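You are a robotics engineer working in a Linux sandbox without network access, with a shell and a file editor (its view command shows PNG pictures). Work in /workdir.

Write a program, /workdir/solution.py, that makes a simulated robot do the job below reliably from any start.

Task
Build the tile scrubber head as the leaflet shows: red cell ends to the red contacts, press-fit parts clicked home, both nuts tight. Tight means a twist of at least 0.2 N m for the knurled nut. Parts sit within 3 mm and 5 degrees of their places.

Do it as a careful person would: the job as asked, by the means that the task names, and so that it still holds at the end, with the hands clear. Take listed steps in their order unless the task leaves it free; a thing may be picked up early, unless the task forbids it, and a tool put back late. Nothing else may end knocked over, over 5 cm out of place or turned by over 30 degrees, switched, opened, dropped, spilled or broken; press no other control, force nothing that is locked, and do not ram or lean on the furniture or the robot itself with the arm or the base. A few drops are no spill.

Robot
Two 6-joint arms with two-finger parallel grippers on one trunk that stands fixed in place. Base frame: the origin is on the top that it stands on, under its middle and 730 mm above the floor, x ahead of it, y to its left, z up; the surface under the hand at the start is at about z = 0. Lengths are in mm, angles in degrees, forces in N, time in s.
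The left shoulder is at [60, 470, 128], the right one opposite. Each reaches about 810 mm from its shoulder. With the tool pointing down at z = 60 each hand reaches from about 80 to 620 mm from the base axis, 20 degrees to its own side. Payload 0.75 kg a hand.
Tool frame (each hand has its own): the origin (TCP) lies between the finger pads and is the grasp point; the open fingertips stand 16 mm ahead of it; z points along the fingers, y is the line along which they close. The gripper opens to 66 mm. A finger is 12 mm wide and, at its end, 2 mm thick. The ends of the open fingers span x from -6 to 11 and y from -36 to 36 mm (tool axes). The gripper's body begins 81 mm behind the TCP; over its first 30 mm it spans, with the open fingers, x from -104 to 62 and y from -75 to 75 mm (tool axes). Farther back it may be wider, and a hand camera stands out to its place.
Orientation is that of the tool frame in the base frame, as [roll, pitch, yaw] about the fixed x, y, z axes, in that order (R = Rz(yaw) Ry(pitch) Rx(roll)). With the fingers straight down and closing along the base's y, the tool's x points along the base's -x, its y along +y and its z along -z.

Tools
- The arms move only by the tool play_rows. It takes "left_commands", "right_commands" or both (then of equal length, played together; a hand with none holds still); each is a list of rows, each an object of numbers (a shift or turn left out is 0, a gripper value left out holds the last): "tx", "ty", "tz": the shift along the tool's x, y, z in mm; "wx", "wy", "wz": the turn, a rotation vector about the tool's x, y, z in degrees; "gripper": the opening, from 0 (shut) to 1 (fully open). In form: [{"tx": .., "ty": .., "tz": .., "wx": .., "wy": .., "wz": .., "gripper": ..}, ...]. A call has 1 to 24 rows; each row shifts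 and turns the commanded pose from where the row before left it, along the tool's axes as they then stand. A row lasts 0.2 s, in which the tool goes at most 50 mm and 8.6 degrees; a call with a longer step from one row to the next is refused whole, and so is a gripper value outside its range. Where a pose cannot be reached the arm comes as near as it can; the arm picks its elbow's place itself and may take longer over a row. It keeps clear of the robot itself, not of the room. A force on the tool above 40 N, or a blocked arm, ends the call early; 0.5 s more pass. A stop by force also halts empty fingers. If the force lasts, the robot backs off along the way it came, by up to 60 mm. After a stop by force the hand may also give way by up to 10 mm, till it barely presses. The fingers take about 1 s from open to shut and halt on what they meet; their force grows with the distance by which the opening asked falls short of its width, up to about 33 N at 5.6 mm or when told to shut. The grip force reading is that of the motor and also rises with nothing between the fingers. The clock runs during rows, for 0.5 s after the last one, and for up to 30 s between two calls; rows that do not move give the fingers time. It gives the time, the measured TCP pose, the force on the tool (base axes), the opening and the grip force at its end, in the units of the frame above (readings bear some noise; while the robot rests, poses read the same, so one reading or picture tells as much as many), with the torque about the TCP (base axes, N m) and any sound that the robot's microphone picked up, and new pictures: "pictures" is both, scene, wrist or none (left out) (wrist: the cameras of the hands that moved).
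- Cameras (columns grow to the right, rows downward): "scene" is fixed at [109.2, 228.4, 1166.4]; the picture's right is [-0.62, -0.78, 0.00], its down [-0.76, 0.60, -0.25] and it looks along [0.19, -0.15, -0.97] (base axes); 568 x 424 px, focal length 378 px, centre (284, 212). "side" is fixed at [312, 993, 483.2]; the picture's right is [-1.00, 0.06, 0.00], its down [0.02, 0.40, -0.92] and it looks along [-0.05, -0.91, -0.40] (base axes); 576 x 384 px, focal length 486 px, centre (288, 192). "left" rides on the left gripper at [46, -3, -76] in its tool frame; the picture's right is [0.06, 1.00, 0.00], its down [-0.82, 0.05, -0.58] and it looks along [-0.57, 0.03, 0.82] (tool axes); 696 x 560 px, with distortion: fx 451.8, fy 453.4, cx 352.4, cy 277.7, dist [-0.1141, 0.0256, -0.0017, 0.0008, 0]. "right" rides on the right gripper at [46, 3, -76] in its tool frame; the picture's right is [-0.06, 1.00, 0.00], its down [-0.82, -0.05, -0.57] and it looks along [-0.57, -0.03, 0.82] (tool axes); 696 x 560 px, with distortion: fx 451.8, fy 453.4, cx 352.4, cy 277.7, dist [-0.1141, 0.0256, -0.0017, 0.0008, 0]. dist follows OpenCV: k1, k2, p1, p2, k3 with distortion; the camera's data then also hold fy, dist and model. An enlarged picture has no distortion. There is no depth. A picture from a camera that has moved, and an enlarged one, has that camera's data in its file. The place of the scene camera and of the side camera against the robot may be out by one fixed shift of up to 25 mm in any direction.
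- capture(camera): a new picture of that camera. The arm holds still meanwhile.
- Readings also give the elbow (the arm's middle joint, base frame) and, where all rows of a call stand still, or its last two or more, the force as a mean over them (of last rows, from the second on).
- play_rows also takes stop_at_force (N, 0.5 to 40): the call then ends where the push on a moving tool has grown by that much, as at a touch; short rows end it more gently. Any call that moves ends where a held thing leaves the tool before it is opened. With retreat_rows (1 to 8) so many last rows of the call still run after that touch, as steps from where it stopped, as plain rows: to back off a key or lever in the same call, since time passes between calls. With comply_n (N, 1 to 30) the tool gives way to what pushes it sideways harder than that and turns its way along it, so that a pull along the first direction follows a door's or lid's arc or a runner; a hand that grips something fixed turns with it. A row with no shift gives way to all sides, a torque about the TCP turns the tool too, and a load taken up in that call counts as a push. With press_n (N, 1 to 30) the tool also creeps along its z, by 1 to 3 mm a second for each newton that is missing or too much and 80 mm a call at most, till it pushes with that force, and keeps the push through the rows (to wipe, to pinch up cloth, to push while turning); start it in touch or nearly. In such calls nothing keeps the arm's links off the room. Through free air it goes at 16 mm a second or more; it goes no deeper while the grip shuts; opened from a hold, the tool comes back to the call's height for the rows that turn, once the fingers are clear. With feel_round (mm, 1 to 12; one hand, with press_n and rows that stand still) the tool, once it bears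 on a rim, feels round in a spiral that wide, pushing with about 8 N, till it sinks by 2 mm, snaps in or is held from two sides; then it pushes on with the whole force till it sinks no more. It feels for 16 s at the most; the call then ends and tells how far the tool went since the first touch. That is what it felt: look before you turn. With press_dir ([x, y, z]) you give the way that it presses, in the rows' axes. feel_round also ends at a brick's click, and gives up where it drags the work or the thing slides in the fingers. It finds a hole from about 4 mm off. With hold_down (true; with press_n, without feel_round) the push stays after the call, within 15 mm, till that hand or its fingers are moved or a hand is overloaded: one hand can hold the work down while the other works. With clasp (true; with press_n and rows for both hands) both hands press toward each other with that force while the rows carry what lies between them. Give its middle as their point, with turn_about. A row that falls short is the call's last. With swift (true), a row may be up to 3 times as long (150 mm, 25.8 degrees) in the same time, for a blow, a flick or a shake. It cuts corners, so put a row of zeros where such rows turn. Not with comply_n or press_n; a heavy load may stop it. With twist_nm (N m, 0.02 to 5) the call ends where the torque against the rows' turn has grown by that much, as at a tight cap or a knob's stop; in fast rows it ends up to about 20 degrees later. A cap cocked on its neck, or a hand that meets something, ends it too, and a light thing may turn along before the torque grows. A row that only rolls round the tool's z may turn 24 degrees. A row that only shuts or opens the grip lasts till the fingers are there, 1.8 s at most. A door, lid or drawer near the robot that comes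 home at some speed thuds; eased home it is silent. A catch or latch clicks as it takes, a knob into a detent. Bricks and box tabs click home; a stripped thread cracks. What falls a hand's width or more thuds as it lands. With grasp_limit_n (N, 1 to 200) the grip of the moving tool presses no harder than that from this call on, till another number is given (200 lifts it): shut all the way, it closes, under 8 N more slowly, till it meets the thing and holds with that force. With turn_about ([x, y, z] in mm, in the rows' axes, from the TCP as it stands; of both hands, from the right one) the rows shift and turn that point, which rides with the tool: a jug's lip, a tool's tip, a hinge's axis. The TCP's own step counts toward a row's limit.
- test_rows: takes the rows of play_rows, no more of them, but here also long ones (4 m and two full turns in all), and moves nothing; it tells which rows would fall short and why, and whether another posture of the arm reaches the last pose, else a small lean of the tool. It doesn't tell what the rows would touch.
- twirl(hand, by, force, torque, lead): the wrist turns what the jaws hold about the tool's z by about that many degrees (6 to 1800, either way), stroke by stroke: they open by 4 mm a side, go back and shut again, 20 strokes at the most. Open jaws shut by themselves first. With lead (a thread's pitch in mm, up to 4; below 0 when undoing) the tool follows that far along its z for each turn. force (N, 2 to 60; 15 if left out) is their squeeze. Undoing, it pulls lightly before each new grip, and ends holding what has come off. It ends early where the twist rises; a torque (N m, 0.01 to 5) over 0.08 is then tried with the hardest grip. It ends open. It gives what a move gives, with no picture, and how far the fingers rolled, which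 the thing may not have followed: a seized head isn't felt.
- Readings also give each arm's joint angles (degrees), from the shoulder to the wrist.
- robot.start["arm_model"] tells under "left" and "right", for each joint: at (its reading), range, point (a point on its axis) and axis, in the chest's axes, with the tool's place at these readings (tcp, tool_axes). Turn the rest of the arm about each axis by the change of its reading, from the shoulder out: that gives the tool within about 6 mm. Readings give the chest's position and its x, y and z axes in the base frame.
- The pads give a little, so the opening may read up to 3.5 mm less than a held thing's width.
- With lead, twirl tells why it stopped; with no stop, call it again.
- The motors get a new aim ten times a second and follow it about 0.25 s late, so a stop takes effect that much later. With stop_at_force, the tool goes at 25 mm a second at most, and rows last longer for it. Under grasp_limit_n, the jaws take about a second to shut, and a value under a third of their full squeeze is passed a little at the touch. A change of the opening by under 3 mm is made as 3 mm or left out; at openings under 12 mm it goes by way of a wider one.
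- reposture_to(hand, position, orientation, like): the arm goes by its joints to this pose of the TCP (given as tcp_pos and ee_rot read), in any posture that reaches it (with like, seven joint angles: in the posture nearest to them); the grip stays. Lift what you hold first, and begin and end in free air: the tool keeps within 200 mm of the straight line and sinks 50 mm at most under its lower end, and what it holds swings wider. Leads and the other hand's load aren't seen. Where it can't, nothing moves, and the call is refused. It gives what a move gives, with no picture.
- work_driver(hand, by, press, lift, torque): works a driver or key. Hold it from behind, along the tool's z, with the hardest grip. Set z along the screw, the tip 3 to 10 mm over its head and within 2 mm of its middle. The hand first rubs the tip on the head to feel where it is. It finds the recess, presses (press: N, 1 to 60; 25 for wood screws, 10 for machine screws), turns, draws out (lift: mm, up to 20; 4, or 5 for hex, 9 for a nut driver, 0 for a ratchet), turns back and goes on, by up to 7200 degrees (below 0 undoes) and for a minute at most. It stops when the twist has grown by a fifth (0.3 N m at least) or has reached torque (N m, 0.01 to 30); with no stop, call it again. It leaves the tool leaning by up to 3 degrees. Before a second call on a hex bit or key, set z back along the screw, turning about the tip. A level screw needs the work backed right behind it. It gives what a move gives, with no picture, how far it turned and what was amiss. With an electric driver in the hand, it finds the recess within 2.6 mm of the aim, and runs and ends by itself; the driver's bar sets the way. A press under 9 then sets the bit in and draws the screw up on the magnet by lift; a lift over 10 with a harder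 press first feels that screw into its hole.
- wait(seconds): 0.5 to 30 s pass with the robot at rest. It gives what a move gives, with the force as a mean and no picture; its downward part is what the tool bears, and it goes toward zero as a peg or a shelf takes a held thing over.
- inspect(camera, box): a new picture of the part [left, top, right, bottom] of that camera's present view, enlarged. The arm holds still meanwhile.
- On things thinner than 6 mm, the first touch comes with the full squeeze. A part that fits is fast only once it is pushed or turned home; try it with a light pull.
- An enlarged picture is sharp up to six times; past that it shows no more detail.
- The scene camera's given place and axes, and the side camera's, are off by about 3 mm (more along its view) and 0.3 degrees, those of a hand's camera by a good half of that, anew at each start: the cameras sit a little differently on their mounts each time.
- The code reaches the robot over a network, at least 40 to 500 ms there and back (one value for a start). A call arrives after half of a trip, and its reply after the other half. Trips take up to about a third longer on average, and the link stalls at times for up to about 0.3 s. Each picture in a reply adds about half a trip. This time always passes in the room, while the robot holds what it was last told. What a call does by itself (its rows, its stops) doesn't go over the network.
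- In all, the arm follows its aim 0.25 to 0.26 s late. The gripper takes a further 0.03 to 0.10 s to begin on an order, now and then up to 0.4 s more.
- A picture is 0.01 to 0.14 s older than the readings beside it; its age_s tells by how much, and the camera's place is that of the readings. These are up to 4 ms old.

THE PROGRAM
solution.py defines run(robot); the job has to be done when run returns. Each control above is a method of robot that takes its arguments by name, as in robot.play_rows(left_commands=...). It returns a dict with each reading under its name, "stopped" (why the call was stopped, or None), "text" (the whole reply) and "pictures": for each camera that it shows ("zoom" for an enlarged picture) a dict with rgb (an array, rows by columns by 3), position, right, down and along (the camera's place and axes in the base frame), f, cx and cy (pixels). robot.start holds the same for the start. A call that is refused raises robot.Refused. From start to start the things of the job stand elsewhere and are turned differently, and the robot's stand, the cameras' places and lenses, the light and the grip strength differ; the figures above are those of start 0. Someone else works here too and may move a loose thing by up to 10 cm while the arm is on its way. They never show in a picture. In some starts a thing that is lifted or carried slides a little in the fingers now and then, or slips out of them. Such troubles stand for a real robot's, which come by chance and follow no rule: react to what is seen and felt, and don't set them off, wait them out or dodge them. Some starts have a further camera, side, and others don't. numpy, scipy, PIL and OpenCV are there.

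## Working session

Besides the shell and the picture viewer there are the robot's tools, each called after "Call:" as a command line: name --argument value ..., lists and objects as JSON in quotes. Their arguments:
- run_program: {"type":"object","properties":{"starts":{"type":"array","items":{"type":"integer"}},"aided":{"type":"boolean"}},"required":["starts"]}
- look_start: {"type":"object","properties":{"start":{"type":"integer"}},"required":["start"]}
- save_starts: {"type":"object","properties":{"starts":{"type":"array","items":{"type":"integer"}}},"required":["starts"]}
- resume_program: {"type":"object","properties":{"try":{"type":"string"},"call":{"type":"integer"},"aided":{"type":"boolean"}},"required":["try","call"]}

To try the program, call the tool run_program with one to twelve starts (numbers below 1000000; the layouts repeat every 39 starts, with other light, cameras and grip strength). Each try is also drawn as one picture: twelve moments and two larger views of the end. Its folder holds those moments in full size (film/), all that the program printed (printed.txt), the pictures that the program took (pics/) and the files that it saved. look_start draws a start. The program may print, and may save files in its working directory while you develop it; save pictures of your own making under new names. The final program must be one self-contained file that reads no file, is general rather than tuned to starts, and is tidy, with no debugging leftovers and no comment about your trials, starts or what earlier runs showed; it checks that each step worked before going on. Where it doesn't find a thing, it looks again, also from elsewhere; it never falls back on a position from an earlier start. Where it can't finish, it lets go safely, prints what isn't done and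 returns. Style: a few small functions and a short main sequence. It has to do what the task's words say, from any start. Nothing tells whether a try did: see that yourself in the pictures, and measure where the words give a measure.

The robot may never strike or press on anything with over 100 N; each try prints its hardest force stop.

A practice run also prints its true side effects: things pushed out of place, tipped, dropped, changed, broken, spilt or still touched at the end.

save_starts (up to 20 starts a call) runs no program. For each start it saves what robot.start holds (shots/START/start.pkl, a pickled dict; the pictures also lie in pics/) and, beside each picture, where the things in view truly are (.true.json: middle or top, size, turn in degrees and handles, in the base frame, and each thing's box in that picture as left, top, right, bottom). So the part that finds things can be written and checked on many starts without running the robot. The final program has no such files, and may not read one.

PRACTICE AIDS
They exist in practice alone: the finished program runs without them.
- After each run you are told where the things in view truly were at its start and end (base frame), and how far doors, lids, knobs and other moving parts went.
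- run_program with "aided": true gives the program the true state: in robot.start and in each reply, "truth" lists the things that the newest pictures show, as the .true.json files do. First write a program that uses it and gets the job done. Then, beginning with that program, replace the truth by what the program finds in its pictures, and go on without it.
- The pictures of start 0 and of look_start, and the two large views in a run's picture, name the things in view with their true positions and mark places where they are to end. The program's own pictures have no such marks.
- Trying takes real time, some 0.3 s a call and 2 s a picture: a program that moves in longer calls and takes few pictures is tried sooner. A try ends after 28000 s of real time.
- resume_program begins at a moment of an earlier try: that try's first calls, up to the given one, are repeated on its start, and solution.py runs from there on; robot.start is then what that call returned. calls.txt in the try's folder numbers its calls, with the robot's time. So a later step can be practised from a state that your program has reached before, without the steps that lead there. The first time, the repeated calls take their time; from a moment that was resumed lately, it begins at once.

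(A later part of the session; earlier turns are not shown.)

```bash
cd /workdir && cat src/g_plan.py src/h_bench.py
```

```text
# ---------------------------------------------------------------- choosing grips

Grips = collections.namedtuple("Grips", "poses widths costs")  # poses of the tool in the part's frame
REGRIP = 7.0


class Ground:
    """The terrain that a hand has to clear, with a tight and a roomy margin."""

    def __init__(self, terrain):
        self.tight, self.roomy = terrain.grown(2), terrain.grown(6)


@functools.cache
def grips_of(kind):
    """All ways to hold a part by its handles; the cost grows as the pads' hold gets shorter."""
    found = []
    for rank, handle in enumerate(kind.handles):
        anchors = np.linspace(handle.low + 3.5, handle.high - 3, 2 + (handle.high - handle.low > 12))
        fingers = FINGER_POINTS + np.outer(np.sign(FINGER_POINTS[:, 1]), (0, handle.width / 2 + 1.5, 0))
        for pitch, anchor, depth, offset in itertools.product(np.arange(-180, 180, 7.5), anchors, (2.2, 6), {handle.offset, -handle.offset}):
            tool = frame((0, offset, anchor), ry(180 + pitch)) @ frame((-PAD, 0, depth - TIP))
            x, _, z = apply(inv(tool), np.outer(np.arange(handle.low + 0.25, handle.high, 0.5), UP)).T
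            hold = 0.5 * np.sum((z < TIP) & (z > -TIP) & (np.abs(x - PAD) < 5 + 0.18 * (TIP - z)))
            tool = frame(rotation=rz(handle.yaw)) @ tool
            if hold > 3.5 and kind.rough.depth_of(apply(tool, fingers)).max() < -0.6:
                shallow = depth < 3 and abs(math.sin(math.radians(pitch))) > 0.3
                found.append((tool, handle.width, 0.8 * rank + 5 * max(0, 1 - hold / 12) ** 2 + shallow))
    return Grips(*map(np.array, zip(*found)))


def posture_costs(arm, tools):
    """How awkward each tool pose is for the arm; infinite outside its joints' ranges."""
    joints = arm.solve(tools)
    crowding = np.maximum(0, 1 - np.minimum(joints - LOWEST, HIGHEST - joints) / 15)
    skyward = np.maximum(0, tools[..., 2, :3] @ arm.mount[:3, 2] + 0.6)
    costs = 2 * (crowding ** 2).sum(axis=-1) + (joints[..., 3] / 50) ** 2 + 3 * skyward + (tools[..., 2, 1] / 0.3) ** 2
    return np.where((crowding < 1).all(axis=-1), costs, np.inf)


def grip_costs(arm, kind, placings, grips, ground, seat=None, slack=0.0):
    """For each placing (they differ in yaw and place only) and each grip: the least cost, and the spin that has it."""
    local = kind.spins[:, None] @ grips.poses
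    first, widths = placings[0] @ local, np.broadcast_to(grips.widths, local.shape[:2])
    usable = (first[..., 2, 2] < -0.46) & (np.abs(first[..., 2, 1]) < 0.36)
    own = Terrain([(kind.rough, placings[0])]).grown(2)
    usable[usable] = np.minimum(headroom(own, first[usable], FINGER_POINTS, widths[usable] + 12),
                                headroom(own, first[usable], BODY_POINTS)) > 0.7 - slack
    tools = placings[:, None] @ local[usable]
    tilts = np.degrees(np.arccos(np.minimum(-tools[..., 2, 2], 1)))
    costs = (posture_costs(arm, tools) + posture_costs(arm, frame(UP * (seat.depth + 14 if seat else 30)) @ tools)) / 2 + (tilts / 30) ** 2
    if seat:
        costs += (tilts / 30) ** 2 + (np.maximum(0, tilts - (5 if kind is NUT else 25)) / 8) ** 2
    reached = np.isfinite(costs)
    tools, openings = tools[reached], np.broadcast_to(widths[usable] + (5 if seat else 10), costs.shape)[reached]
    height = np.minimum(headroom(ground.tight, tools, FINGER_POINTS, openings), headroom(ground.roomy, tools, BODY_POINTS))
    cramped = headroom(ground.roomy, tools, FINGER_POINTS, openings) < np.minimum(height - 1, 2)
    costs[reached] += np.where(height > 0.7 - slack, 1.5 * cramped + 0.8 * np.maximum(0, 2.5 - height), np.inf)
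    table = np.full((len(placings), *usable.shape), np.inf)
    table[:, usable] = costs
    return table.min(axis=1), table.argmin(axis=1)


class Route:
    """The cheapest way for a part to its seat: straight there, or by setting it down and taking it anew."""

    def __init__(self, seat, grounds, spot):
        self.seat, self.kind, self.grounds, self.spot = seat, seat.kind, grounds, spot
        self.grips = grips_of(self.kind)
        self.final = {arm: self.costs(arm, seat.pose[None], seat=seat)[0][0] for arm in grounds}

    def costs(self, arm, placings, grips=None, **options):
        return grip_costs(arm, self.kind, placings, grips or self.grips, self.grounds[arm], **options)

    def stages(self):
        """For each of the part's rests, its placings at the free spot."""
        stages = [posed(self.kind, self.spot, self.kind.headings(rest, 30)) for rest in self.kind.rests]
        for placings in stages:
            placings[:, 2, 3] += self.spot[2] - apply(placings[0], self.kind.corners)[:, 2].min()
        return stages

    def onward(self):
        """The cost that remains with each grip of each arm, and from each placing at the free spot."""
        tables = {arm: np.vstack([self.costs(arm, placings)[0] for placings in self.stages]) for arm in self.grounds}
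        held = self.final
        for _ in range(3):
            lying = REGRIP + np.min([tables[arm] + self.grips.costs + held[arm] for arm in tables], axis=(0, 2))
            held = {arm: np.minimum(self.final[arm], (tables[arm] + lying[:, None]).min(axis=0)) for arm in tables}
        return held, lying

    def pick(self, pose, favourite=None):
        """Cost, arm, tool pose and width of the best grip on a part at this pose; a favourite arm and tool pose count."""
        def best(remaining):
            options = []
            for arm, (costs, spins) in tables.items():
                tools = pose @ self.kind.spins[spins[0]] @ self.grips.poses
                total = costs[0] + self.grips.costs + remaining[arm]
                if favourite:
                    total = total + 3 * (arm is not favourite[0]) + np.minimum(norm(norm(tools[:, :3, :3] - favourite[1][:3, :3])), 1)
                options.append((total.min(), arm, tools[total.argmin()], self.grips.widths[total.argmin()]))
            return min(options, key=lambda option: option[0])

        tables = {arm: self.costs(arm, pose[None]) for arm in self.grounds}
        direct = best(self.final)
        return direct if direct[0] < REGRIP + 5 else best(self.onward[0])

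    def place(self, arm):
        """Where the part in this hand goes next, and whether that is its seat."""
        grip = Grips(inv(arm.hold)[None], np.array([arm.width + 1]), None)
        (cost,), (spin,) = self.costs(arm, self.seat.pose[None], grip, seat=self.seat, slack=4.0)
        if cost[0] > REGRIP + 4:
            costs, spins = (np.concatenate(column)[:, 0] for column in zip(*(self.costs(arm, p, grip, slack=2.5) for p in self.stages)))
            costs = costs + self.onward[1]
            if costs.min() < cost[0]:
                return np.vstack(self.stages)[costs.argmin()] @ self.kind.spins[spins[costs.argmin()]], False
        if not np.isfinite(cost[0]):
            raise Setback("there is no way to set the part down as it is held")
        return self.seat.pose @ self.kind.spins[spin[0]], True
# ---------------------------------------------------------------- the bench: what is where

def blocks(*boxes):
    shape = Shape()
    for corners in boxes:
        shape.solid(corners)
    return shape


BOARD = blocks(box((-160, 168.5), (-449, 449), (TABLE, 0)), box((-85, -74), (-103, 103), (0, 10)),
               *(box((-58, 58), (k * 121, k * 131), (0, 10)) for k in (-1, 1)),
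               *(box((-134, -110), (k * 60 - 34, k * 60 + 34), (0, 4.1)) for k in (-1, 1)))
FENCES = blocks(box((168, 360), (-280, 345), [TABLE]) + box((253, 360), (-280, 345), [133]) + box([360], (-280, 345), [320]),
                box((175, 360), (335, 530), (TABLE, 12)), box((285, 360), (-700, 700), (TABLE, 900)),
                box((-520, 360), (-700, -603), (TABLE, 900)))
SURROUNDS = blocks(box((185, 330), (-700, 700), (TABLE, 0)), box((-400, 330), (-700, -598), (TABLE, 0)),
                   box((-400, 330), (602, 700), (TABLE - 1, TABLE)), box((171, 330), (-280, 320), (TABLE, 0)))
BOARD_POINTS = np.array(box(range(-150, 160, 20), range(-440, 450, 20), [0.0]))
KIN = [[PLATE], [RING], [DISC], [LOCK], [DRIVE], [CELL], [IDLER], [MODULE], [MOTOR], [NUT, FUSE, PINION]]  # alike in colour
OUTLOOKS = np.array([(0, 0, 0), (-100, 520, 0), (80, 500, 0), (90, 260, 0), (-150, 260, 0), (-200, 0, 0), (120, -20, 0), (-150, -260, 0),
                     (90, -260, 0), (80, -480, 0), (-100, -500, 0)], float)
STILL = np.zeros((6, 6))


def variance(shift, angle):
    return np.linalg.inv(firmness(shift, angle))


class Part:
    def __init__(self, kind, pose):
        self.kind, self.pose = kind, pose

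    @property
    def middle(self):
        return apply(self.pose, self.kind.middle)


def pieces(parts):
    return [(part.kind.rough, part.pose) for part in parts]


def realigned(view, pose, shift):
    """The pose, swung about the camera till it has moved by that many pixels."""
    eye, swing = view.pose[:3, 3], turn(np.degrees(view.pose[:3, :3] @ [-shift[1], shift[0], 0] / view.focal[0]))
    return frame(eye + swing @ (pose[:3, 3] - eye), swing @ pose[:3, :3])


def enlarged(robot, scene, points, fineness=1.4):
    """One picture of the part of the scene around these points, pieced together from enlargements."""
    zoom = min(6.0, fineness / scene.scale_at(points.mean(axis=0)))
    pixels = np.clip(scene.pixels(points), 0, scene.size - 1)
    low, high, tile = np.floor(pixels.min(axis=0)), pixels.max(axis=0) + 1, np.floor(scene.size / zoom)
    canvas = np.zeros((*np.ceil((high - low) * zoom).astype(int)[::-1], 3), np.uint8)
    centre = (scene.centre + 0.5 - low) * zoom
    for cell in np.unique((pixels - low) // (tile - 2), axis=0):
        corner = np.minimum(low + cell * (tile - 2), scene.size - tile)
        piece = robot.inspect(camera="scene", box=[*map(int, corner), *map(int, corner + tile)])["pictures"]["zoom"]
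        k = zoom * scene.focal[0] / piece["f"]
        shift = centre - k * np.array([piece["cx"], piece["cy"]]) + 0.5 * (k - 1)
        cv2.warpAffine(piece["rgb"], np.c_[k * np.eye(2), shift], canvas.shape[1::-1], canvas, borderMode=cv2.BORDER_TRANSPARENT)
    return dict(rgb=canvas, f=zoom * scene.focal[0], cx=centre[0], cy=centre[1])


def rough_housing(scene):
    """The housing's place in the base frame, from the teal of its rim."""
    points = np.array(box(range(200, 600, 20), range(-400, 400, 20), [-TABLE]))
    scene.board = scene.tone_at(points)
    spots = scene.on_plane(np.argwhere(scene.likeness(["teal"]) > 0)[:, ::-1], RIM - TABLE - 10)
    for _ in range(2):
        near = (np.abs(points[:, None, :2] - spots[:, :2]) < (85, 132)).all(axis=2)
        best = points[near.sum(axis=1).argmax()]
        points = best + box(range(-40, 41, 4), range(-40, 41, 4), [0])
    inside = spots[(np.abs(spots[:, :2] - best[:2]) < (100, 150)).all(axis=1)]
    return frame((*np.percentile(inside[:, :2], (3, 97), axis=0).mean(axis=0), -TABLE))


def identify(view, kinds, wanted, floor, known):
    """Those of the wanted parts (kinds alike in colour) that a view shows."""
    spots = []
    for kind in kinds:
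        on_table = lambda point: -310 < point[0] < 200 and abs(point[1]) < 600
        for fit in locate(view, kind, floor, on_table, 10 * UP, known, len(wanted) + 3) if kind in wanted else []:
            middle = apply(fit.pose, kind.middle)
            spot = next((spot for place, spot in spots if norm(place[:2] - middle[:2]) < 1.2 * min(kind.radius, 45)), None)
            if spot is None:
                spots.append((middle, {kind: fit}))
            else:
                spot.setdefault(kind, fit)
    merits = np.array([[spot[kind].merit + spot[kind].score if kind in spot else 0 for _, spot in spots] for kind in wanted])
    pairs = zip(*linear_sum_assignment(np.maximum(merits, 0.6), maximize=True))
    return [Part(wanted[row], spots[column][1][wanted[row]].pose) for row, column in pairs if merits[row, column] > 0.6]


class Bench:
    """The arms, the housing with what is fitted to it, and the loose parts."""

    def __init__(self, robot):
        self.robot, self.arms = robot, [Arm(robot, hand) for hand in SIDE]
        self.loose, self.fitted, self.phantoms, self.seats, self.tones, self.busy = [], [], [], [], {}, None
        self.origin = self.scene_pose = None

    def assembly(self):
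        return Group([(HOUSING, np.eye(4)), *pieces(self.fitted)])

    def floor(self, parts=()):
        """What a loose part can lie on."""
        return Terrain([(BOARD, np.eye(4)), *self.assembly().pieces, *pieces(parts)])

    def grounds(self, without=None):
        """For each arm, all that it has to clear."""
        common = Terrain([(FENCES, np.eye(4))], self.floor([part for part in self.loose if part is not without]))
        grounds = {}
        for arm in self.arms:
            at = shoulder(arm.hand)[:2]
            robot = Shape().turned([(42, 0, 0), (42, 900, 0)]).turned([(100, 0, 0), (100, 22, 0), (70, 22, 0), (70, 175, 0)], at)
            robot.solid(box((-200, 100), (arm.side * 110, arm.side * 700), (0, 600)))
            grounds[arm] = Ground(Terrain([(robot, frame(-self.origin))], common))
        return grounds

    def use(self, arm):
        """Parks the other arm, or both."""
        if self.busy not in (None, arm):
            self.busy.travel(self.grounds()[self.busy].roomy, PARK, look=False)
        self.busy = arm

    # -- the scene camera

    def scene_view(self):
        """The whole bench, enlarged, with the arms parked."""
        self.use(None)
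        picture = self.robot.capture(camera="scene")["pictures"]["scene"]
        if self.scene_pose is None:
            self.scene_pose = inv(rough_housing(View(picture))) @ camera_pose(picture)
        area = np.array(box(range(-310, 211, 20), range(-600, 601, 20), [5.0]))
        view = View(enlarged(self.robot, View(picture, self.scene_pose), area), self.scene_pose)
        if self.origin is None:
            self.find_housing(view, camera_pose(picture))
        view.board = self.tones.setdefault("scene", view.tone_at(BOARD_POINTS))
        return view

    def find_housing(self, view, camera):
        starts = [frame(view.on_plane(view.pixels(np.zeros(3)) + shift, 0)[0]) for _, shift in best_shifts(view, HOUSING, np.eye(4), 60, 3, 3)]
        fit = max((refine(view, HOUSING, start, start, firmness(25, (0.3, 0.3, 3)), (6, 4, 3, 2, 2, 2)) for start in starts), key=lambda f: f.score)
        if fit.score < 0.35:
            self.scene_pose = None
            raise Setback("the housing is not to be seen")
        self.scene_pose = view.pose = inv(fit.pose) @ view.pose
        self.origin = np.r_[(camera @ inv(view.pose))[:2, 3], -TABLE]
        for arm in self.arms:
            arm.origin = self.origin
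        redness = [[view.tones[tuple(view.pixels(np.array([x, y + end * 35.2, DECK + 16])).round().astype(int)[::-1])][1]
                    for end in (-1, 1)] for x, y in CRADLES]
        self.seats = leaflet_steps([(-1, 1)[np.argmax(ends)] for ends in redness])

    def survey(self):
        """Finds all loose parts anew."""
        view = self.scene_view()
        self.loose = []
        self.spot_parts(view, KIN, pieces(self.phantoms) + [(HOUSING, np.eye(4))])

    def missing(self, kinds):
        have = collections.Counter(part.kind for part in self.loose + self.fitted)
        return list((collections.Counter(seat.kind for seat in self.seats if seat.kind in kinds) - have).elements())

    def spot_parts(self, view, groups, ignored=()):
        """Adds those missing parts of these groups that the view shows outside the ignored shapes."""
        stand = Shape().turned([(125, 0, 0), (125, 70, 0)])
        stands = [(stand, frame(shoulder(hand) * (1, 1, 0) - self.origin)) for hand in SIDE]
        for kinds in filter(self.missing, groups):
            floor = self.floor([part for part in self.loose if part.kind is PLATE])
            tray = PLATE.rough if "grey" in kinds[0].colours else BUSHES
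            taken = [(tray if part.kind is PLATE else part.kind.rough, part.pose) for part in self.loose + self.fitted]
            for part in identify(view, kinds, self.missing(kinds), floor, [*stands, *taken, *ignored, (SURROUNDS, np.eye(4))]):
                flat = resting(part.kind, part.pose, floor)
                if flat is None:
                    part.pose = grounded(view, part.kind, part.pose[None], floor)[0]
                else:
                    flat, level = posed(part.kind, part.middle, flat[None, :3, :3]), apply(flat, part.kind.corners)[:, 2].min()
                    part.pose = grounded(view, part.kind, flat, level=level)[0]
                self.loose.append(part)

    # -- the hands' cameras

    def hand_view(self, arm):
        view = View(arm.picture(), arm.tool() @ arm.mount, arm.fingers(), self.tones.get(arm.hand))
        if arm.load:
            view.screens.append((arm.load.kind.rough, arm.tool() @ arm.hold, 2.5))
        return view

    def register(self, arm, view):
        """Learns where the arm truly is from the assembly in its picture."""
        assembly, place = self.assembly(), np.eye(4)
        stiffness = np.linalg.inv(arm.doubt(place))
        fit = refine(view, assembly, place, place, stiffness, (10, 6, 4, 3, 2))
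        for reach in (24, 72):
            if fit.score < 0.55:
                starts = [realigned(view, place, shift) for _, shift in best_shifts(view, assembly, place, reach, 4, 3)]
                fits = [refine(view, assembly, start, place, stiffness, (16, 12, 8, 8, 5, 3, 2)) for start in starts]
                fit = max([fit, *fits], key=lambda fit: fit.score)
        if fit.score > 0.4:
            before = arm.tool()
            arm.learn(fit, place, STILL)
            view.move(arm.tool() @ inv(before))
        return fit.score > 0.4

    def overlook(self, point):
        """The view of a hand's camera from well above a point."""
        options = []
        for arm, ground in self.grounds().items():
            heading = math.degrees(math.atan2(*(point + self.origin - shoulder(arm.hand))[1::-1]))
            cameras = [frame(point, rz(heading) @ ry(180 - tilt) @ rz(90)) @ frame(-280 * UP) for tilt in range(-10, 50, 5)]
            tools = np.array(cameras) @ inv(arm.mount)
            costs = posture_costs(arm, tools) + 5 * tools[:, 2, :3] @ arm.mount[:3, 2] + 99 * (arm.margin(ground.roomy, tools, OPEN) < 25)
            options.append((costs.min() + (arm is not self.busy), arm, ground, tools[costs.argmin()]))
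        _, arm, ground, tool = min(options, key=lambda option: option[0])
        self.use(arm)
        arm.travel(ground.roomy, arm.solve(tool), OPEN)
        return self.hand_view(arm)

    def find(self, kind):
        """Sees to it that a loose part of this kind is known, if need be by looking all over the bench."""
        group = [kinds for kinds in KIN if kind in kinds]
        for point in [None, *OUTLOOKS]:
            if any(part.kind is kind for part in self.loose):
                return
            if point is None:
                self.survey()
            else:
                self.spot_parts(self.overlook(point), group, [(HOUSING, np.eye(4))] * bool(point.any()))
        if not any(part.kind is kind for part in self.loose):
            raise Setback("the part is nowhere to be seen")

    def calibrate(self, arm):
        """Shows the housing to a hand's camera from several sides."""
        self.use(arm)
        ground, seen = self.grounds()[arm], 0
        for x, y, tilt, lean, spin in ((-50, 70, 15, 0, 0), (-10, 60, 15, 20, 70), (-50, 40, 15, -20, -70), (-70, 90, 10, 0, 20)):
            point = np.array([x, -arm.side * y, 170])
            heading = math.degrees(math.atan2(*(point + self.origin - shoulder(arm.hand))[1::-1]))
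            arm.travel(ground.roomy, arm.solve(frame(point, rz(heading) @ rx(lean) @ ry(180 - tilt) @ rz(spin))), OPEN)
            view = self.hand_view(arm)
            if self.register(arm, view):
                self.tones.setdefault(arm.hand, view.tone_at(BOARD_POINTS))
                seen += 1
            if seen == 3:
                return
        if not seen:
            raise Setback(f"the {arm.hand} hand does not see the housing")

    def sight(self, arm, part, thorough):
        """Measures a loose part anew with a hand's camera; False if it is not there."""
        kind, view = part.kind, self.hand_view(arm)
        others = [other for other in self.loose if other is not part]
        floor, like = self.floor([other for other in others if other.kind is PLATE]), view.likeness(kind.colours)
        if thorough:
            fit = recognise(view, kind, like, part.middle, floor)
        else:
            fit = search(view, kind, like, part.pose[None], 4.0, firmness(2.5, 2.5))
        if thorough and fit.merit < 0.6:
            known = pieces([other for other in others + self.fitted if set(other.kind.colours) & set(kind.colours)])
            near = lambda point: norm(point - part.middle) < 130
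            fit = max([fit, *locate(view, kind, floor, near, part.middle, known)], key=lambda fit: fit.merit)
        if fit.merit < 0.4:
            return False
        flat, part.pose = resting(kind, fit.pose, floor), fit.pose
        if flat is not None:
            spread = variance((10, 10, 0.4), (0.3, 0.3, 10))
            fit = refine(view, kind.shape, fit.pose, flat, np.linalg.inv(arm.doubt(flat) + spread), (3, 2))
            part.pose = arm.learn(fit, flat, spread)
        return True
```

```bash
cd /workdir && cat src/d_parts.py src/e_find.py
```

```text
# ---------------------------------------------------------------- the parts, in the housing's frame
# The world's origin is the middle of the housing's underside, on the board's top.

TABLE, DECK = -17.0, 27.5
RIM, BOSS = DECK + 31.45, DECK + 15.1
IDLER_PINS, DRIVE_PINS, STUDS = [(0, 18), (0, -18)], [(0, 60), (0, -60)], [(-56, 0), (56, 0)]
CRADLES, WELL, FUSE_SOCKET, MODULE_SOCKET = [(-43, 55), (-43, -55)], (26.9, 18), (44, 78.05), (44, -55)


def box(*spans):
    return list(itertools.product(*spans))


def housing_shape():
    shape, inside = Shape(2.5), rectangle((137.8, 231.9))
    shape.outline(inside, RIM).outline(inside, DECK).ring(14.1, DECK, WELL)
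    shape.solid(box((-69, 69), (-116, 116), (0, DECK))).solid(box((73, 105), (-13, 13), (14, 44)))
    for k in (-1, 1):
        shape.line([k * 72.8, -110, RIM], [k * 72.8, 110, RIM]).line([-64, k * 119.8, RIM], [64, k * 119.8, RIM])
        shape.solid(box((k * 68.9, k * 72.8), (-119.8, 119.8), (0, RIM)))
        shape.solid(box((-72.8, 72.8), (k * 115.95, k * 119.8), (0, RIM)))
    for at in IDLER_PINS + DRIVE_PINS:
        shape.turned([(6.26, DECK, 1), (6.26, BOSS, 1), (2.88, BOSS, 1), (2.88, BOSS + 11.8, 0), (1.84, BOSS + 13, 1)], at)
    for at in STUDS:
        shape.turned([(6.95, DECK, 1), (6.95, RIM + 0.4, 1), (3.1, RIM + 0.4, 1), (3.1, RIM + 16.1, 0), (2, RIM + 17.3, 1)], at)
    for x, y in CRADLES:
        shape.block((10.55, 50.9), DECK, DECK + 2.4, (x, y), foot=0)
        for k in (-1, 1):
            shape.block((15.6, 3.75), DECK, DECK + 16.6, (x, y + k * 35.2))
            for across in (-10.9, 10.9):
                shape.block((2.7, 5.5), DECK, DECK + 12.95, (x + across, y + k * 24))
    for at, outer, inner in ((FUSE_SOCKET, (17.75, 23.7), (10.4, 16.75)), (MODULE_SOCKET, (25.7, 37.7), (18.45, 30.8))):
        shape.block(outer, DECK, DECK + 9.25, at).outline(rectangle(inner, at), DECK + 9.25)
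    return shape


def plug_shape(body, foot):
    sole = rectangle(np.subtract(foot, 3.6))
    shape = Shape(1.0).block(body, 10, 26).block(foot, 1.8, 9.99).outline(sole, 0, 0.5)
    return shape.solid(np.vstack([np.c_[sole, np.zeros(4)], np.c_[rectangle(foot), np.full(4, 1.8)]]))


def gear_shapes(teeth, root, tip, z0, z1, hub, bore=0.0, mouth=0.0):
    """The shape with its teeth, and a rough one without them."""
    middle = (root + tip) / 2
    shapes = Shape(1.0).gear(teeth, root, tip, z0, z1), Shape(1.5).turned([(middle, z0, 1), (middle, z1, 1)])
    for shape in shapes:
        shape.turned(hub)
        if bore:
            shape.ring(bore, max(z1, hub[-1][1]) + 0.01).ring(mouth, -0.01)
    return shapes


def ring_shape():
    shape = Shape(2.5).ring(54.4, 0).ring(54.4, 8.5, weight=0.5).ring(20.55, 8.51).ring(20.55, 0)
    shape.ring(31.9, 29, weight=0.4).ring(53.9, 29, weight=0.4)
    return shape.hoop(20.55, 54.4, 0, 8.5).hoop(32.2, 53.6, 8.5, 28.8)


def plate_shape():
    shape = Shape(2.5).block((146, 240), 0, 3, foot=0.3).block((26, 6), 3, 23, foot=0.7)
    for at in DRIVE_PINS:
        shape.turned([(11.9, 3, 0.5), (11.9, 5, 1)], at).ring(6.86, 5.01, at)
    for at in STUDS:
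        shape.ring(4.1, 3.01, at)
    return shape


def attitudes(most_tilt, step, spins):
    """Rotations that cover all directions of an axis up to a tilt, with these spins about the axis."""
    found = []
    for tilt in np.arange(0, most_tilt + 1, step):
        count = max(1, round(360 / step * math.sin(math.radians(tilt))))
        found += [rz(360 * k / count) @ ry(tilt) @ rz(spin) for k in range(count) for spin in spins]
    return np.array(found)


Handle = collections.namedtuple("Handle", "width low high yaw offset", defaults=(0, 0))


class Kind:
    """A sort of part. Its rests are the (tilt, spin) in which it can lie on a flat top, the likeliest first."""

    def __init__(self, name, shapes, colours, handles, rests, teeth=0, boxy=False):
        self.name, self.colours, self.handles, self.teeth, self.boxy = name, colours, handles, teeth, boxy
        self.shape, self.rough = shapes if teeth else (shapes, shapes)
        points = np.vstack([self.shape.edges[:, :3], *self.shape.solids])
        self.corners = points[ConvexHull(points, qhull_options="C-0.05").vertices]
        self.middle = np.array([0, 0, points[:, 2].max() / 2])
        self.radius = norm(points - self.middle).max()
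        self.skin = np.vstack([self.corners, self.rough.edges[::2, :3]])
        self.spins = np.array([frame(rotation=rz(spin)) for spin in range(0, 360, 180 if boxy else 15)])
        self.rests = [ry(tilt) @ rz(spin) for tilt, spin in rests]
        self.attitudes = attitudes(135 if rests[0] == LIES else 180 if len(rests) > 1 else 45, 22.5 if boxy else 15, np.arange(8) * 22.5 if boxy else [0])

    def headings(self, rest, step):
        """All the ways, step degrees apart, in which the part can point while it lies in this rest."""
        span = 360 if abs(rest[2, 2]) < 0.99 else 180 if self.boxy else 1
        return np.array([rz(yaw) @ rest for yaw in np.arange(0, span, step)])


STANDS, LIES, HEADS = (0, 0), (90, 0), (180, 0)
HOUSING = housing_shape()
FUSE = Kind("fuse", plug_shape((20, 14), (15.9, 9.6)), ["yellow"], [Handle(14, 10, 26), Handle(20, 10, 26, 90)],
            [STANDS, (90, 90), LIES, HEADS], boxy=True)
MODULE = Kind("control module", plug_shape((34, 22), (29.8, 17.7)), ["green"], [Handle(22, 10, 26), Handle(34, 10, 26, 90)],
              [STANDS, (90, 90), LIES, HEADS], boxy=True)
MOTOR = Kind("motor", Shape(1.0).turned([(11.9, 0, 0.5), (14, 2, 0.5), (14, 31.1, 1), (13.7, 31.1, 0), (13.7, 32.9, 0.5),
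                                         (13.4, 33.9, 0.5), (2, 33.9, 0.5), (2, 45, 1)]),
             ["dark", "grey", "white", "shiny"], [Handle(28, 2, 32)], [STANDS, LIES])
CELL = Kind("cell", Shape(1.0).turned([(8, 0, 0.5), (8.9, 1, 0.5), (8.9, 52.7, 1), (8.9, 64, 0.5), (8, 65, 0.5)]),
            ["blue", "red"], [Handle(17.8, 26, 39)], [LIES])
IDLER = Kind("idler gear", gear_shapes(24, 17.1, 19.2, 0, 6.5, [(7.9, 6.5, 0.5), (7.9, 14, 1)], 3.24, 4.2), ["white"],
             [Handle(15.8, 6.5, 14), Handle(35, 0, 6.5)], [STANDS, LIES, HEADS], teeth=24)
PINION = Kind("pinion", gear_shapes(12, 8.32, 10, 0, 7.85, [(6.46, 7.85, 0.5), (6.46, 15.6, 1)], 2.2, 3), ["yellow"],
              [Handle(12.9, 7.85, 15.6), Handle(17, 0, 7.85)], [STANDS, LIES, HEADS], teeth=12)
DRIVE = Kind("drive gear", gear_shapes(32, 22.93, 25, 0, 6.2, [(6, 6.2, 0.5), (6, 46.8, 0.7), (4.14, 49.2, 0.7)]), ["orange"],
             [Handle(12, 6.2, 46.8)], [STANDS, (114, 0)], teeth=32)
PLATE = Kind("sole plate", plate_shape(), ["grey"], [Handle(6, 3, 23)], [STANDS], boxy=True)
BUSHES = Shape().turned([(14, 0, 0), (14, 6, 0)], DRIVE_PINS[0]).turned([(14, 0, 0), (14, 6, 0)], DRIVE_PINS[1])
BUSHES.solid(box((-15, 15), (-5, 5), (0, 24)))
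NUT = Kind("knurled nut", gear_shapes(20, 12.57, 13.35, 4.1, 14, [(7.6, 0, 1), (7.6, 4.1, 0.5)], 3.4, 4.24), ["yellow"],
           [Handle(25.8, 4.1, 14)], [STANDS, LIES, HEADS], teeth=20)
DISC = Kind("driving disc", Shape(2.5).turned([(54.3, 0, 0.5), (54.3, 3, 1), (19.4, 3, 0.7), (19.4, 16, 1)]).ring(6.66, 16.01),
            ["dark"], [Handle(38.8, 3, 16)], [STANDS])
RING = Kind("brush ring", ring_shape(), ["white", "yellow", "grey"], [Handle(22, 8.5, 29, 0, 42.9)], [STANDS])
LOCK = Kind("brush lock", Shape(1.5).turned([(26, 0, 1), (26, 1.8, 1), (10.5, 1.8, 0.5), (10.5, 14.2, 0.5), (9.25, 16, 0.5)]),
            ["red"], [Handle(21, 1.8, 14.2)], [STANDS, HEADS])

# A seat: the part's pose there, how far it slides in, the push (N) that it takes, and the opening and height of fingertips on it.
Seat = collections.namedtuple("Seat", "kind pose depth push thumb")


def seats_of(kind, places, z, entry, push=0.0, thumb=None, rotation=np.eye(3)):
    return [Seat(kind, frame((*place, z), rotation), entry - z, push, thumb) for place in places]


def leaflet_steps(red_ends):
    """All seats in the leaflet's order; red_ends tells for each cell holder on which side (y) its red contact is."""
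    cells = [Seat(CELL, frame((x, y - 32.5 * end, DECK + 11.3), rx(-90 * end)), 14.2, 26, (0, 8.9)) for (x, y), end in zip(CRADLES, red_ends)]
    return [*seats_of(FUSE, [FUSE_SOCKET], DECK, DECK + 9.25, 26, (0, 26), rz(90)),
            *seats_of(MODULE, [MODULE_SOCKET], DECK, DECK + 9.25, 26, (0, 26), rz(90)),
            *seats_of(MOTOR, [WELL], DECK - 20, DECK, 26, (14, 33.9)),
            *cells,
            *seats_of(IDLER, IDLER_PINS, BOSS, BOSS + 13),
            *seats_of(PINION, [WELL], BOSS, DECK + 25, 26, (0, 16)),
            *seats_of(DRIVE, DRIVE_PINS, BOSS, BOSS + 13),
            *seats_of(PLATE, [(0, 0)], RIM + 0.4, BOSS + 50),
            *seats_of(NUT, STUDS, RIM + 3.4, RIM + 17.3),
            *seats_of(DISC, DRIVE_PINS, RIM + 5.4, BOSS + 50, 26, (24, 16)),
            *seats_of(RING, DRIVE_PINS, RIM + 8.4, RIM + 21.4, 26, (52, 8.5)),
            *seats_of(LOCK, DRIVE_PINS, RIM + 21.4, BOSS + 50, 26, (0, 16))]
# ---------------------------------------------------------------- heights, and finding parts

class Terrain:
    """The height of everything over the table, on a grid of millimetres."""
    CORNER, CELLS = np.array([-520, -700]), np.array([880, 1400])

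    def __init__(self, pieces, under=None):
        self.heights = np.full(self.CELLS, TABLE, np.float32) if under is None else under.heights.copy()
        for shape, pose in pieces:
            planes, starts = shape.planes
            for solid, faces in zip(shape.solids, np.split(planes, starts[1:])):
                normals = faces[:, :3] @ pose[:3, :3].T
                self.raise_to(apply(pose, solid), normals, faces[:, 3] - normals @ pose[:3, 3])

    def raise_to(self, corners, normals, offsets):
        low, high = self.cells(corners.min(axis=0)), self.cells(corners.max(axis=0)) + 1
        x, y = np.ogrid[low[0]:high[0], low[1]:high[1]]
        top, bottom = np.full(high - low, np.inf), np.full(high - low, -np.inf)
        for (a, b, c), offset in zip(normals, offsets):
            z = -(a * (x + self.CORNER[0]) + b * (y + self.CORNER[1]) + offset) / (c if abs(c) > 1e-4 else 1e-4)
            top, bottom = (np.minimum(top, z), bottom) if c > -1e-4 else (top, np.maximum(bottom, z))
        patch = self.heights[low[0]:high[0], low[1]:high[1]]
        np.maximum(patch, top, out=patch, where=top >= bottom, casting="unsafe")

    def cells(self, points):
        return np.clip(points[..., :2] - self.CORNER + 0.5, 0, self.CELLS - 1).astype(np.int32)

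    def grown(self, margin):
        wider = Terrain([], self)
        wider.heights = cv2.dilate(self.heights, cv2.getStructuringElement(cv2.MORPH_ELLIPSE, (2 * margin + 1,) * 2))
        return wider

    def clearance(self, points):
        """The least height over the terrain in each set of points."""
        cells = self.cells(points)
        return (points[..., 2] - self.heights[cells[..., 0], cells[..., 1]]).min(axis=-1)

    def levels(self, point, radius):
        """The heights that are common round a point, the commonest first."""
        cells = self.cells(point + np.vstack([circle(radius * share, 0, (0, 0), 12) for share in (0.3, 0.7, 1.0)]))
        return [level for level, count in collections.Counter(self.heights[tuple(cells.T)].round()).most_common(3) if count > 1]


def grounded(view, kind, poses, terrain=None, level=0.0):
    """The poses, slid along the line of sight till the part touches the terrain, or else the level."""
    poses = poses.copy()
    corners = kind.corners @ poses[:, :3, :3].swapaxes(1, 2)
    sight = poses[:, :3, 3] + poses[:, :3, :3] @ kind.middle - view.pose[:3, 3]
    for _ in range(2):
        points = corners + poses[:, None, :3, 3]
        height = np.clip(terrain.clearance(points) if terrain else points[..., 2].min(axis=1) - level, -40, 40)
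        poses[:, :3, 3] -= sight * (height / np.minimum(sight[:, 2], -0.3 * norm(sight)))[:, None]
    return poses


def support(kind, pose, terrain):
    """The height of the terrain under a part's core."""
    middle = apply(pose, kind.middle)
    return -float(terrain.clearance((middle + 0.7 * (apply(pose, kind.skin) - middle)) * (1, 1, 0)))


def posed(kind, middle, rotations):
    poses = np.tile(np.eye(4), (len(rotations), 1, 1))
    poses[:, :3, :3], poses[:, :3, 3] = rotations, middle - rotations @ kind.middle
    return poses


def cover(view, kind, like, poses, reach):
    """Shifts each pose by up to reach (mm) to where its outline best covers the part's colours; gives covers and poses."""
    middle = apply(poses[0], kind.middle)
    scale, inner = view.scale_at(middle), 24
    outer = inner + math.ceil(16 * reach / kind.radius)
    half = round(outer / 16 * kind.radius * scale)
    zoom, centre = outer / half, view.pixels(middle).round()
    crop = cv2.warpAffine(like.view(np.uint8), np.c_[np.eye(2), half - centre], (2 * half, 2 * half), flags=cv2.INTER_NEAREST)
    patch = cv2.resize(crop.view(np.int8).astype(np.float32), (2 * outer, 2 * outer), interpolation=cv2.INTER_AREA)
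    outlines = [(view.pixels(solid @ poses[:, :3, :3].swapaxes(1, 2) + poses[:, None, :3, 3]) - centre + 0.5) * zoom + inner - 0.5
                for solid in kind.rough.solids]
    covers, poses = np.zeros(len(poses)), poses.copy()
    for index, pose in enumerate(poses):
        template = np.zeros((2 * inner, 2 * inner), np.float32)
        for outline in outlines:
            fill(template, outline[index], 1)
        _, best, _, place = cv2.minMaxLoc(cv2.matchTemplate(patch, template, cv2.TM_CCORR))
        covers[index] = best / (math.pi * 16 ** 2)
        pose[:3, 3] += view.pose[:3, :2] @ (np.array(place) + inner - outer) / zoom / scale
    return covers, poses


def polish(view, kind, pose, stiffness):
    """The fit of a part's full shape, teeth and all, from a pose that is nearly right."""
    reaches = np.maximum(view.scale_at(pose[:3, 3]) * np.array([1.2, 0.8, 0.6, 0.5, 0.4]), 2)
    starts = [pose @ frame(rotation=rz(90 * k / kind.teeth)) for k in range(4)] if kind.teeth else [pose]
    best = max((refine(view, kind.shape, start, start, stiffness, reaches[:2]) for start in starts), key=lambda fit: fit.evidence)
    return refine(view, kind.shape, best.pose, best.pose, stiffness, reaches[2:])


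def search(view, kind, like, poses, reach, stiffness, tries=10):
    """The best fit of a part near one of these poses; its merit joins the edges' and the colours' evidence."""
    def rated(fits):
        covers, _ = cover(view, kind, like, np.array([fit.pose for fit in fits]), 1.0)
        for fit, share in zip(fits, covers):
            fit.merit = fit.evidence / (2 * math.pi * kind.radius) + share
        return sorted(fits, key=lambda fit: -fit.merit)

    covers, poses = cover(view, kind, like, poses, reach)
    size = min(kind.radius, 30) * view.scale_at(poses[0, :3, 3])
    reaches = np.maximum(size * np.array([0.16, 0.11, 0.08]), 2.5)
    rough = rated([refine(view, kind.rough, pose, pose, stiffness, reaches) for pose in poses[np.argsort(-covers)[:tries]]])
    unlike = [fit for fit in rough if fit.pose[:3, 2] @ rough[0].pose[:3, 2] < 0.8 or kind.boxy and fit is not rough[0]]
    return rated([polish(view, kind, fit.pose, stiffness) for fit in rough[:1] + unlike[:2]])[0]


def seeds(view, kind, like, scale):
    """Pixels where the part's colours gather in a sharp spot of its size, the clearest first."""
    step = max(1, int(kind.radius * scale / 6))
    own, sharp = (cv2.resize(layer.view(np.uint8) * 255, None, fx=1 / step, fy=1 / step, interpolation=cv2.INTER_AREA) / np.float32(255)
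                  for layer in (like > 0, view.sharp))
    sigma = 0.45 * kind.radius * scale / step
    spots = cv2.GaussianBlur(own, (0, 0), sigma) - cv2.GaussianBlur(own, (0, 0), 2.2 * sigma)
    y, x = np.nonzero((spots == cv2.dilate(spots, np.ones((5, 5)))) & (spots > 0.08))
    clearness = spots * np.minimum(cv2.GaussianBlur(sharp, (0, 0), 1.5 * sigma) * kind.radius * scale, 3)
    return (np.c_[x, y][np.argsort(-clearness[y, x])] + 0.5) * step - 0.5


def recognise(view, kind, like, point, terrain):
    """The best fit of a loose part at a point: in one of its rests, unless it clearly leans."""
    def fit_of(rotations, tilt, tries, handicap, **ground):
        poses = grounded(view, kind, posed(kind, point, rotations), **ground)
        fit = search(view, kind, like, poses, 0.5 * kind.radius, firmness((6, 6, 3), (tilt, tilt, 10)), tries)
        fit.merit -= handicap + 0.25 * ("level" in ground and abs(support(kind, fit.pose, terrain) - ground["level"]) > 2)
        return fit

    levels = terrain.levels(point, kind.radius + 6)
    fits = [fit_of(kind.headings(rest, min(15, 600 / kind.radius)), 0.4, 3, 0.05 * (index > 0), level=level)
            for index, rest in enumerate(kind.rests) for level in levels]
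    if kind.radius < 100:
        fits.append(fit_of(kind.attitudes, 10, 8, 0.08 if len(levels) > 1 else 0.25, terrain=terrain))
    return max(fits, key=lambda fit: fit.merit)


def locate(view, kind, terrain, wanted, around, known=(), most=3):
    """Fits of a loose part at those spots of its colours for which wanted(point) holds, the best first."""
    like, fits = view.likeness(kind.colours), []
    for shape, pose in known:
        view.paint(like, shape, pose, -1)
    spots = seeds(view, kind, like, view.scale_at(around))
    for point in filter(wanted, view.on_plane(spots, around[2]) if len(spots) else []):
        explained = any(fit.merit > 0.5 and norm(apply(fit.pose, kind.middle) - point) < 1.1 * kind.radius for fit in fits)
        if len(fits) < most and not explained:
            fits.append(recognise(view, kind, like, point, terrain))
    return sorted(fits, key=lambda fit: -fit.merit)


def resting(kind, pose, terrain):
    """The pose as it is if the part lies flat in one of its rests, or None if it leans."""
    up, middle = pose[2, :3], apply(pose, kind.middle)
    for rest in kind.rests:
        across = rest[2, :2] * np.sign(rest[2, :2] @ up[:2]) if kind.boxy else unit(up[:2]) * norm(rest[2, :2])
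        own = np.r_[across, rest[2, 2]]
        if own @ up > math.cos(math.radians(1.5 + 60 / kind.radius)):
            flat = posed(kind, middle, (turn(np.degrees(np.cross(pose[:3, :3] @ own, UP))) @ pose[:3, :3])[None])[0]
            drop = support(kind, flat, terrain) - apply(flat, kind.corners)[:, 2].min()
            return shifted(flat, drop * UP) if abs(drop) < 7 else None
```

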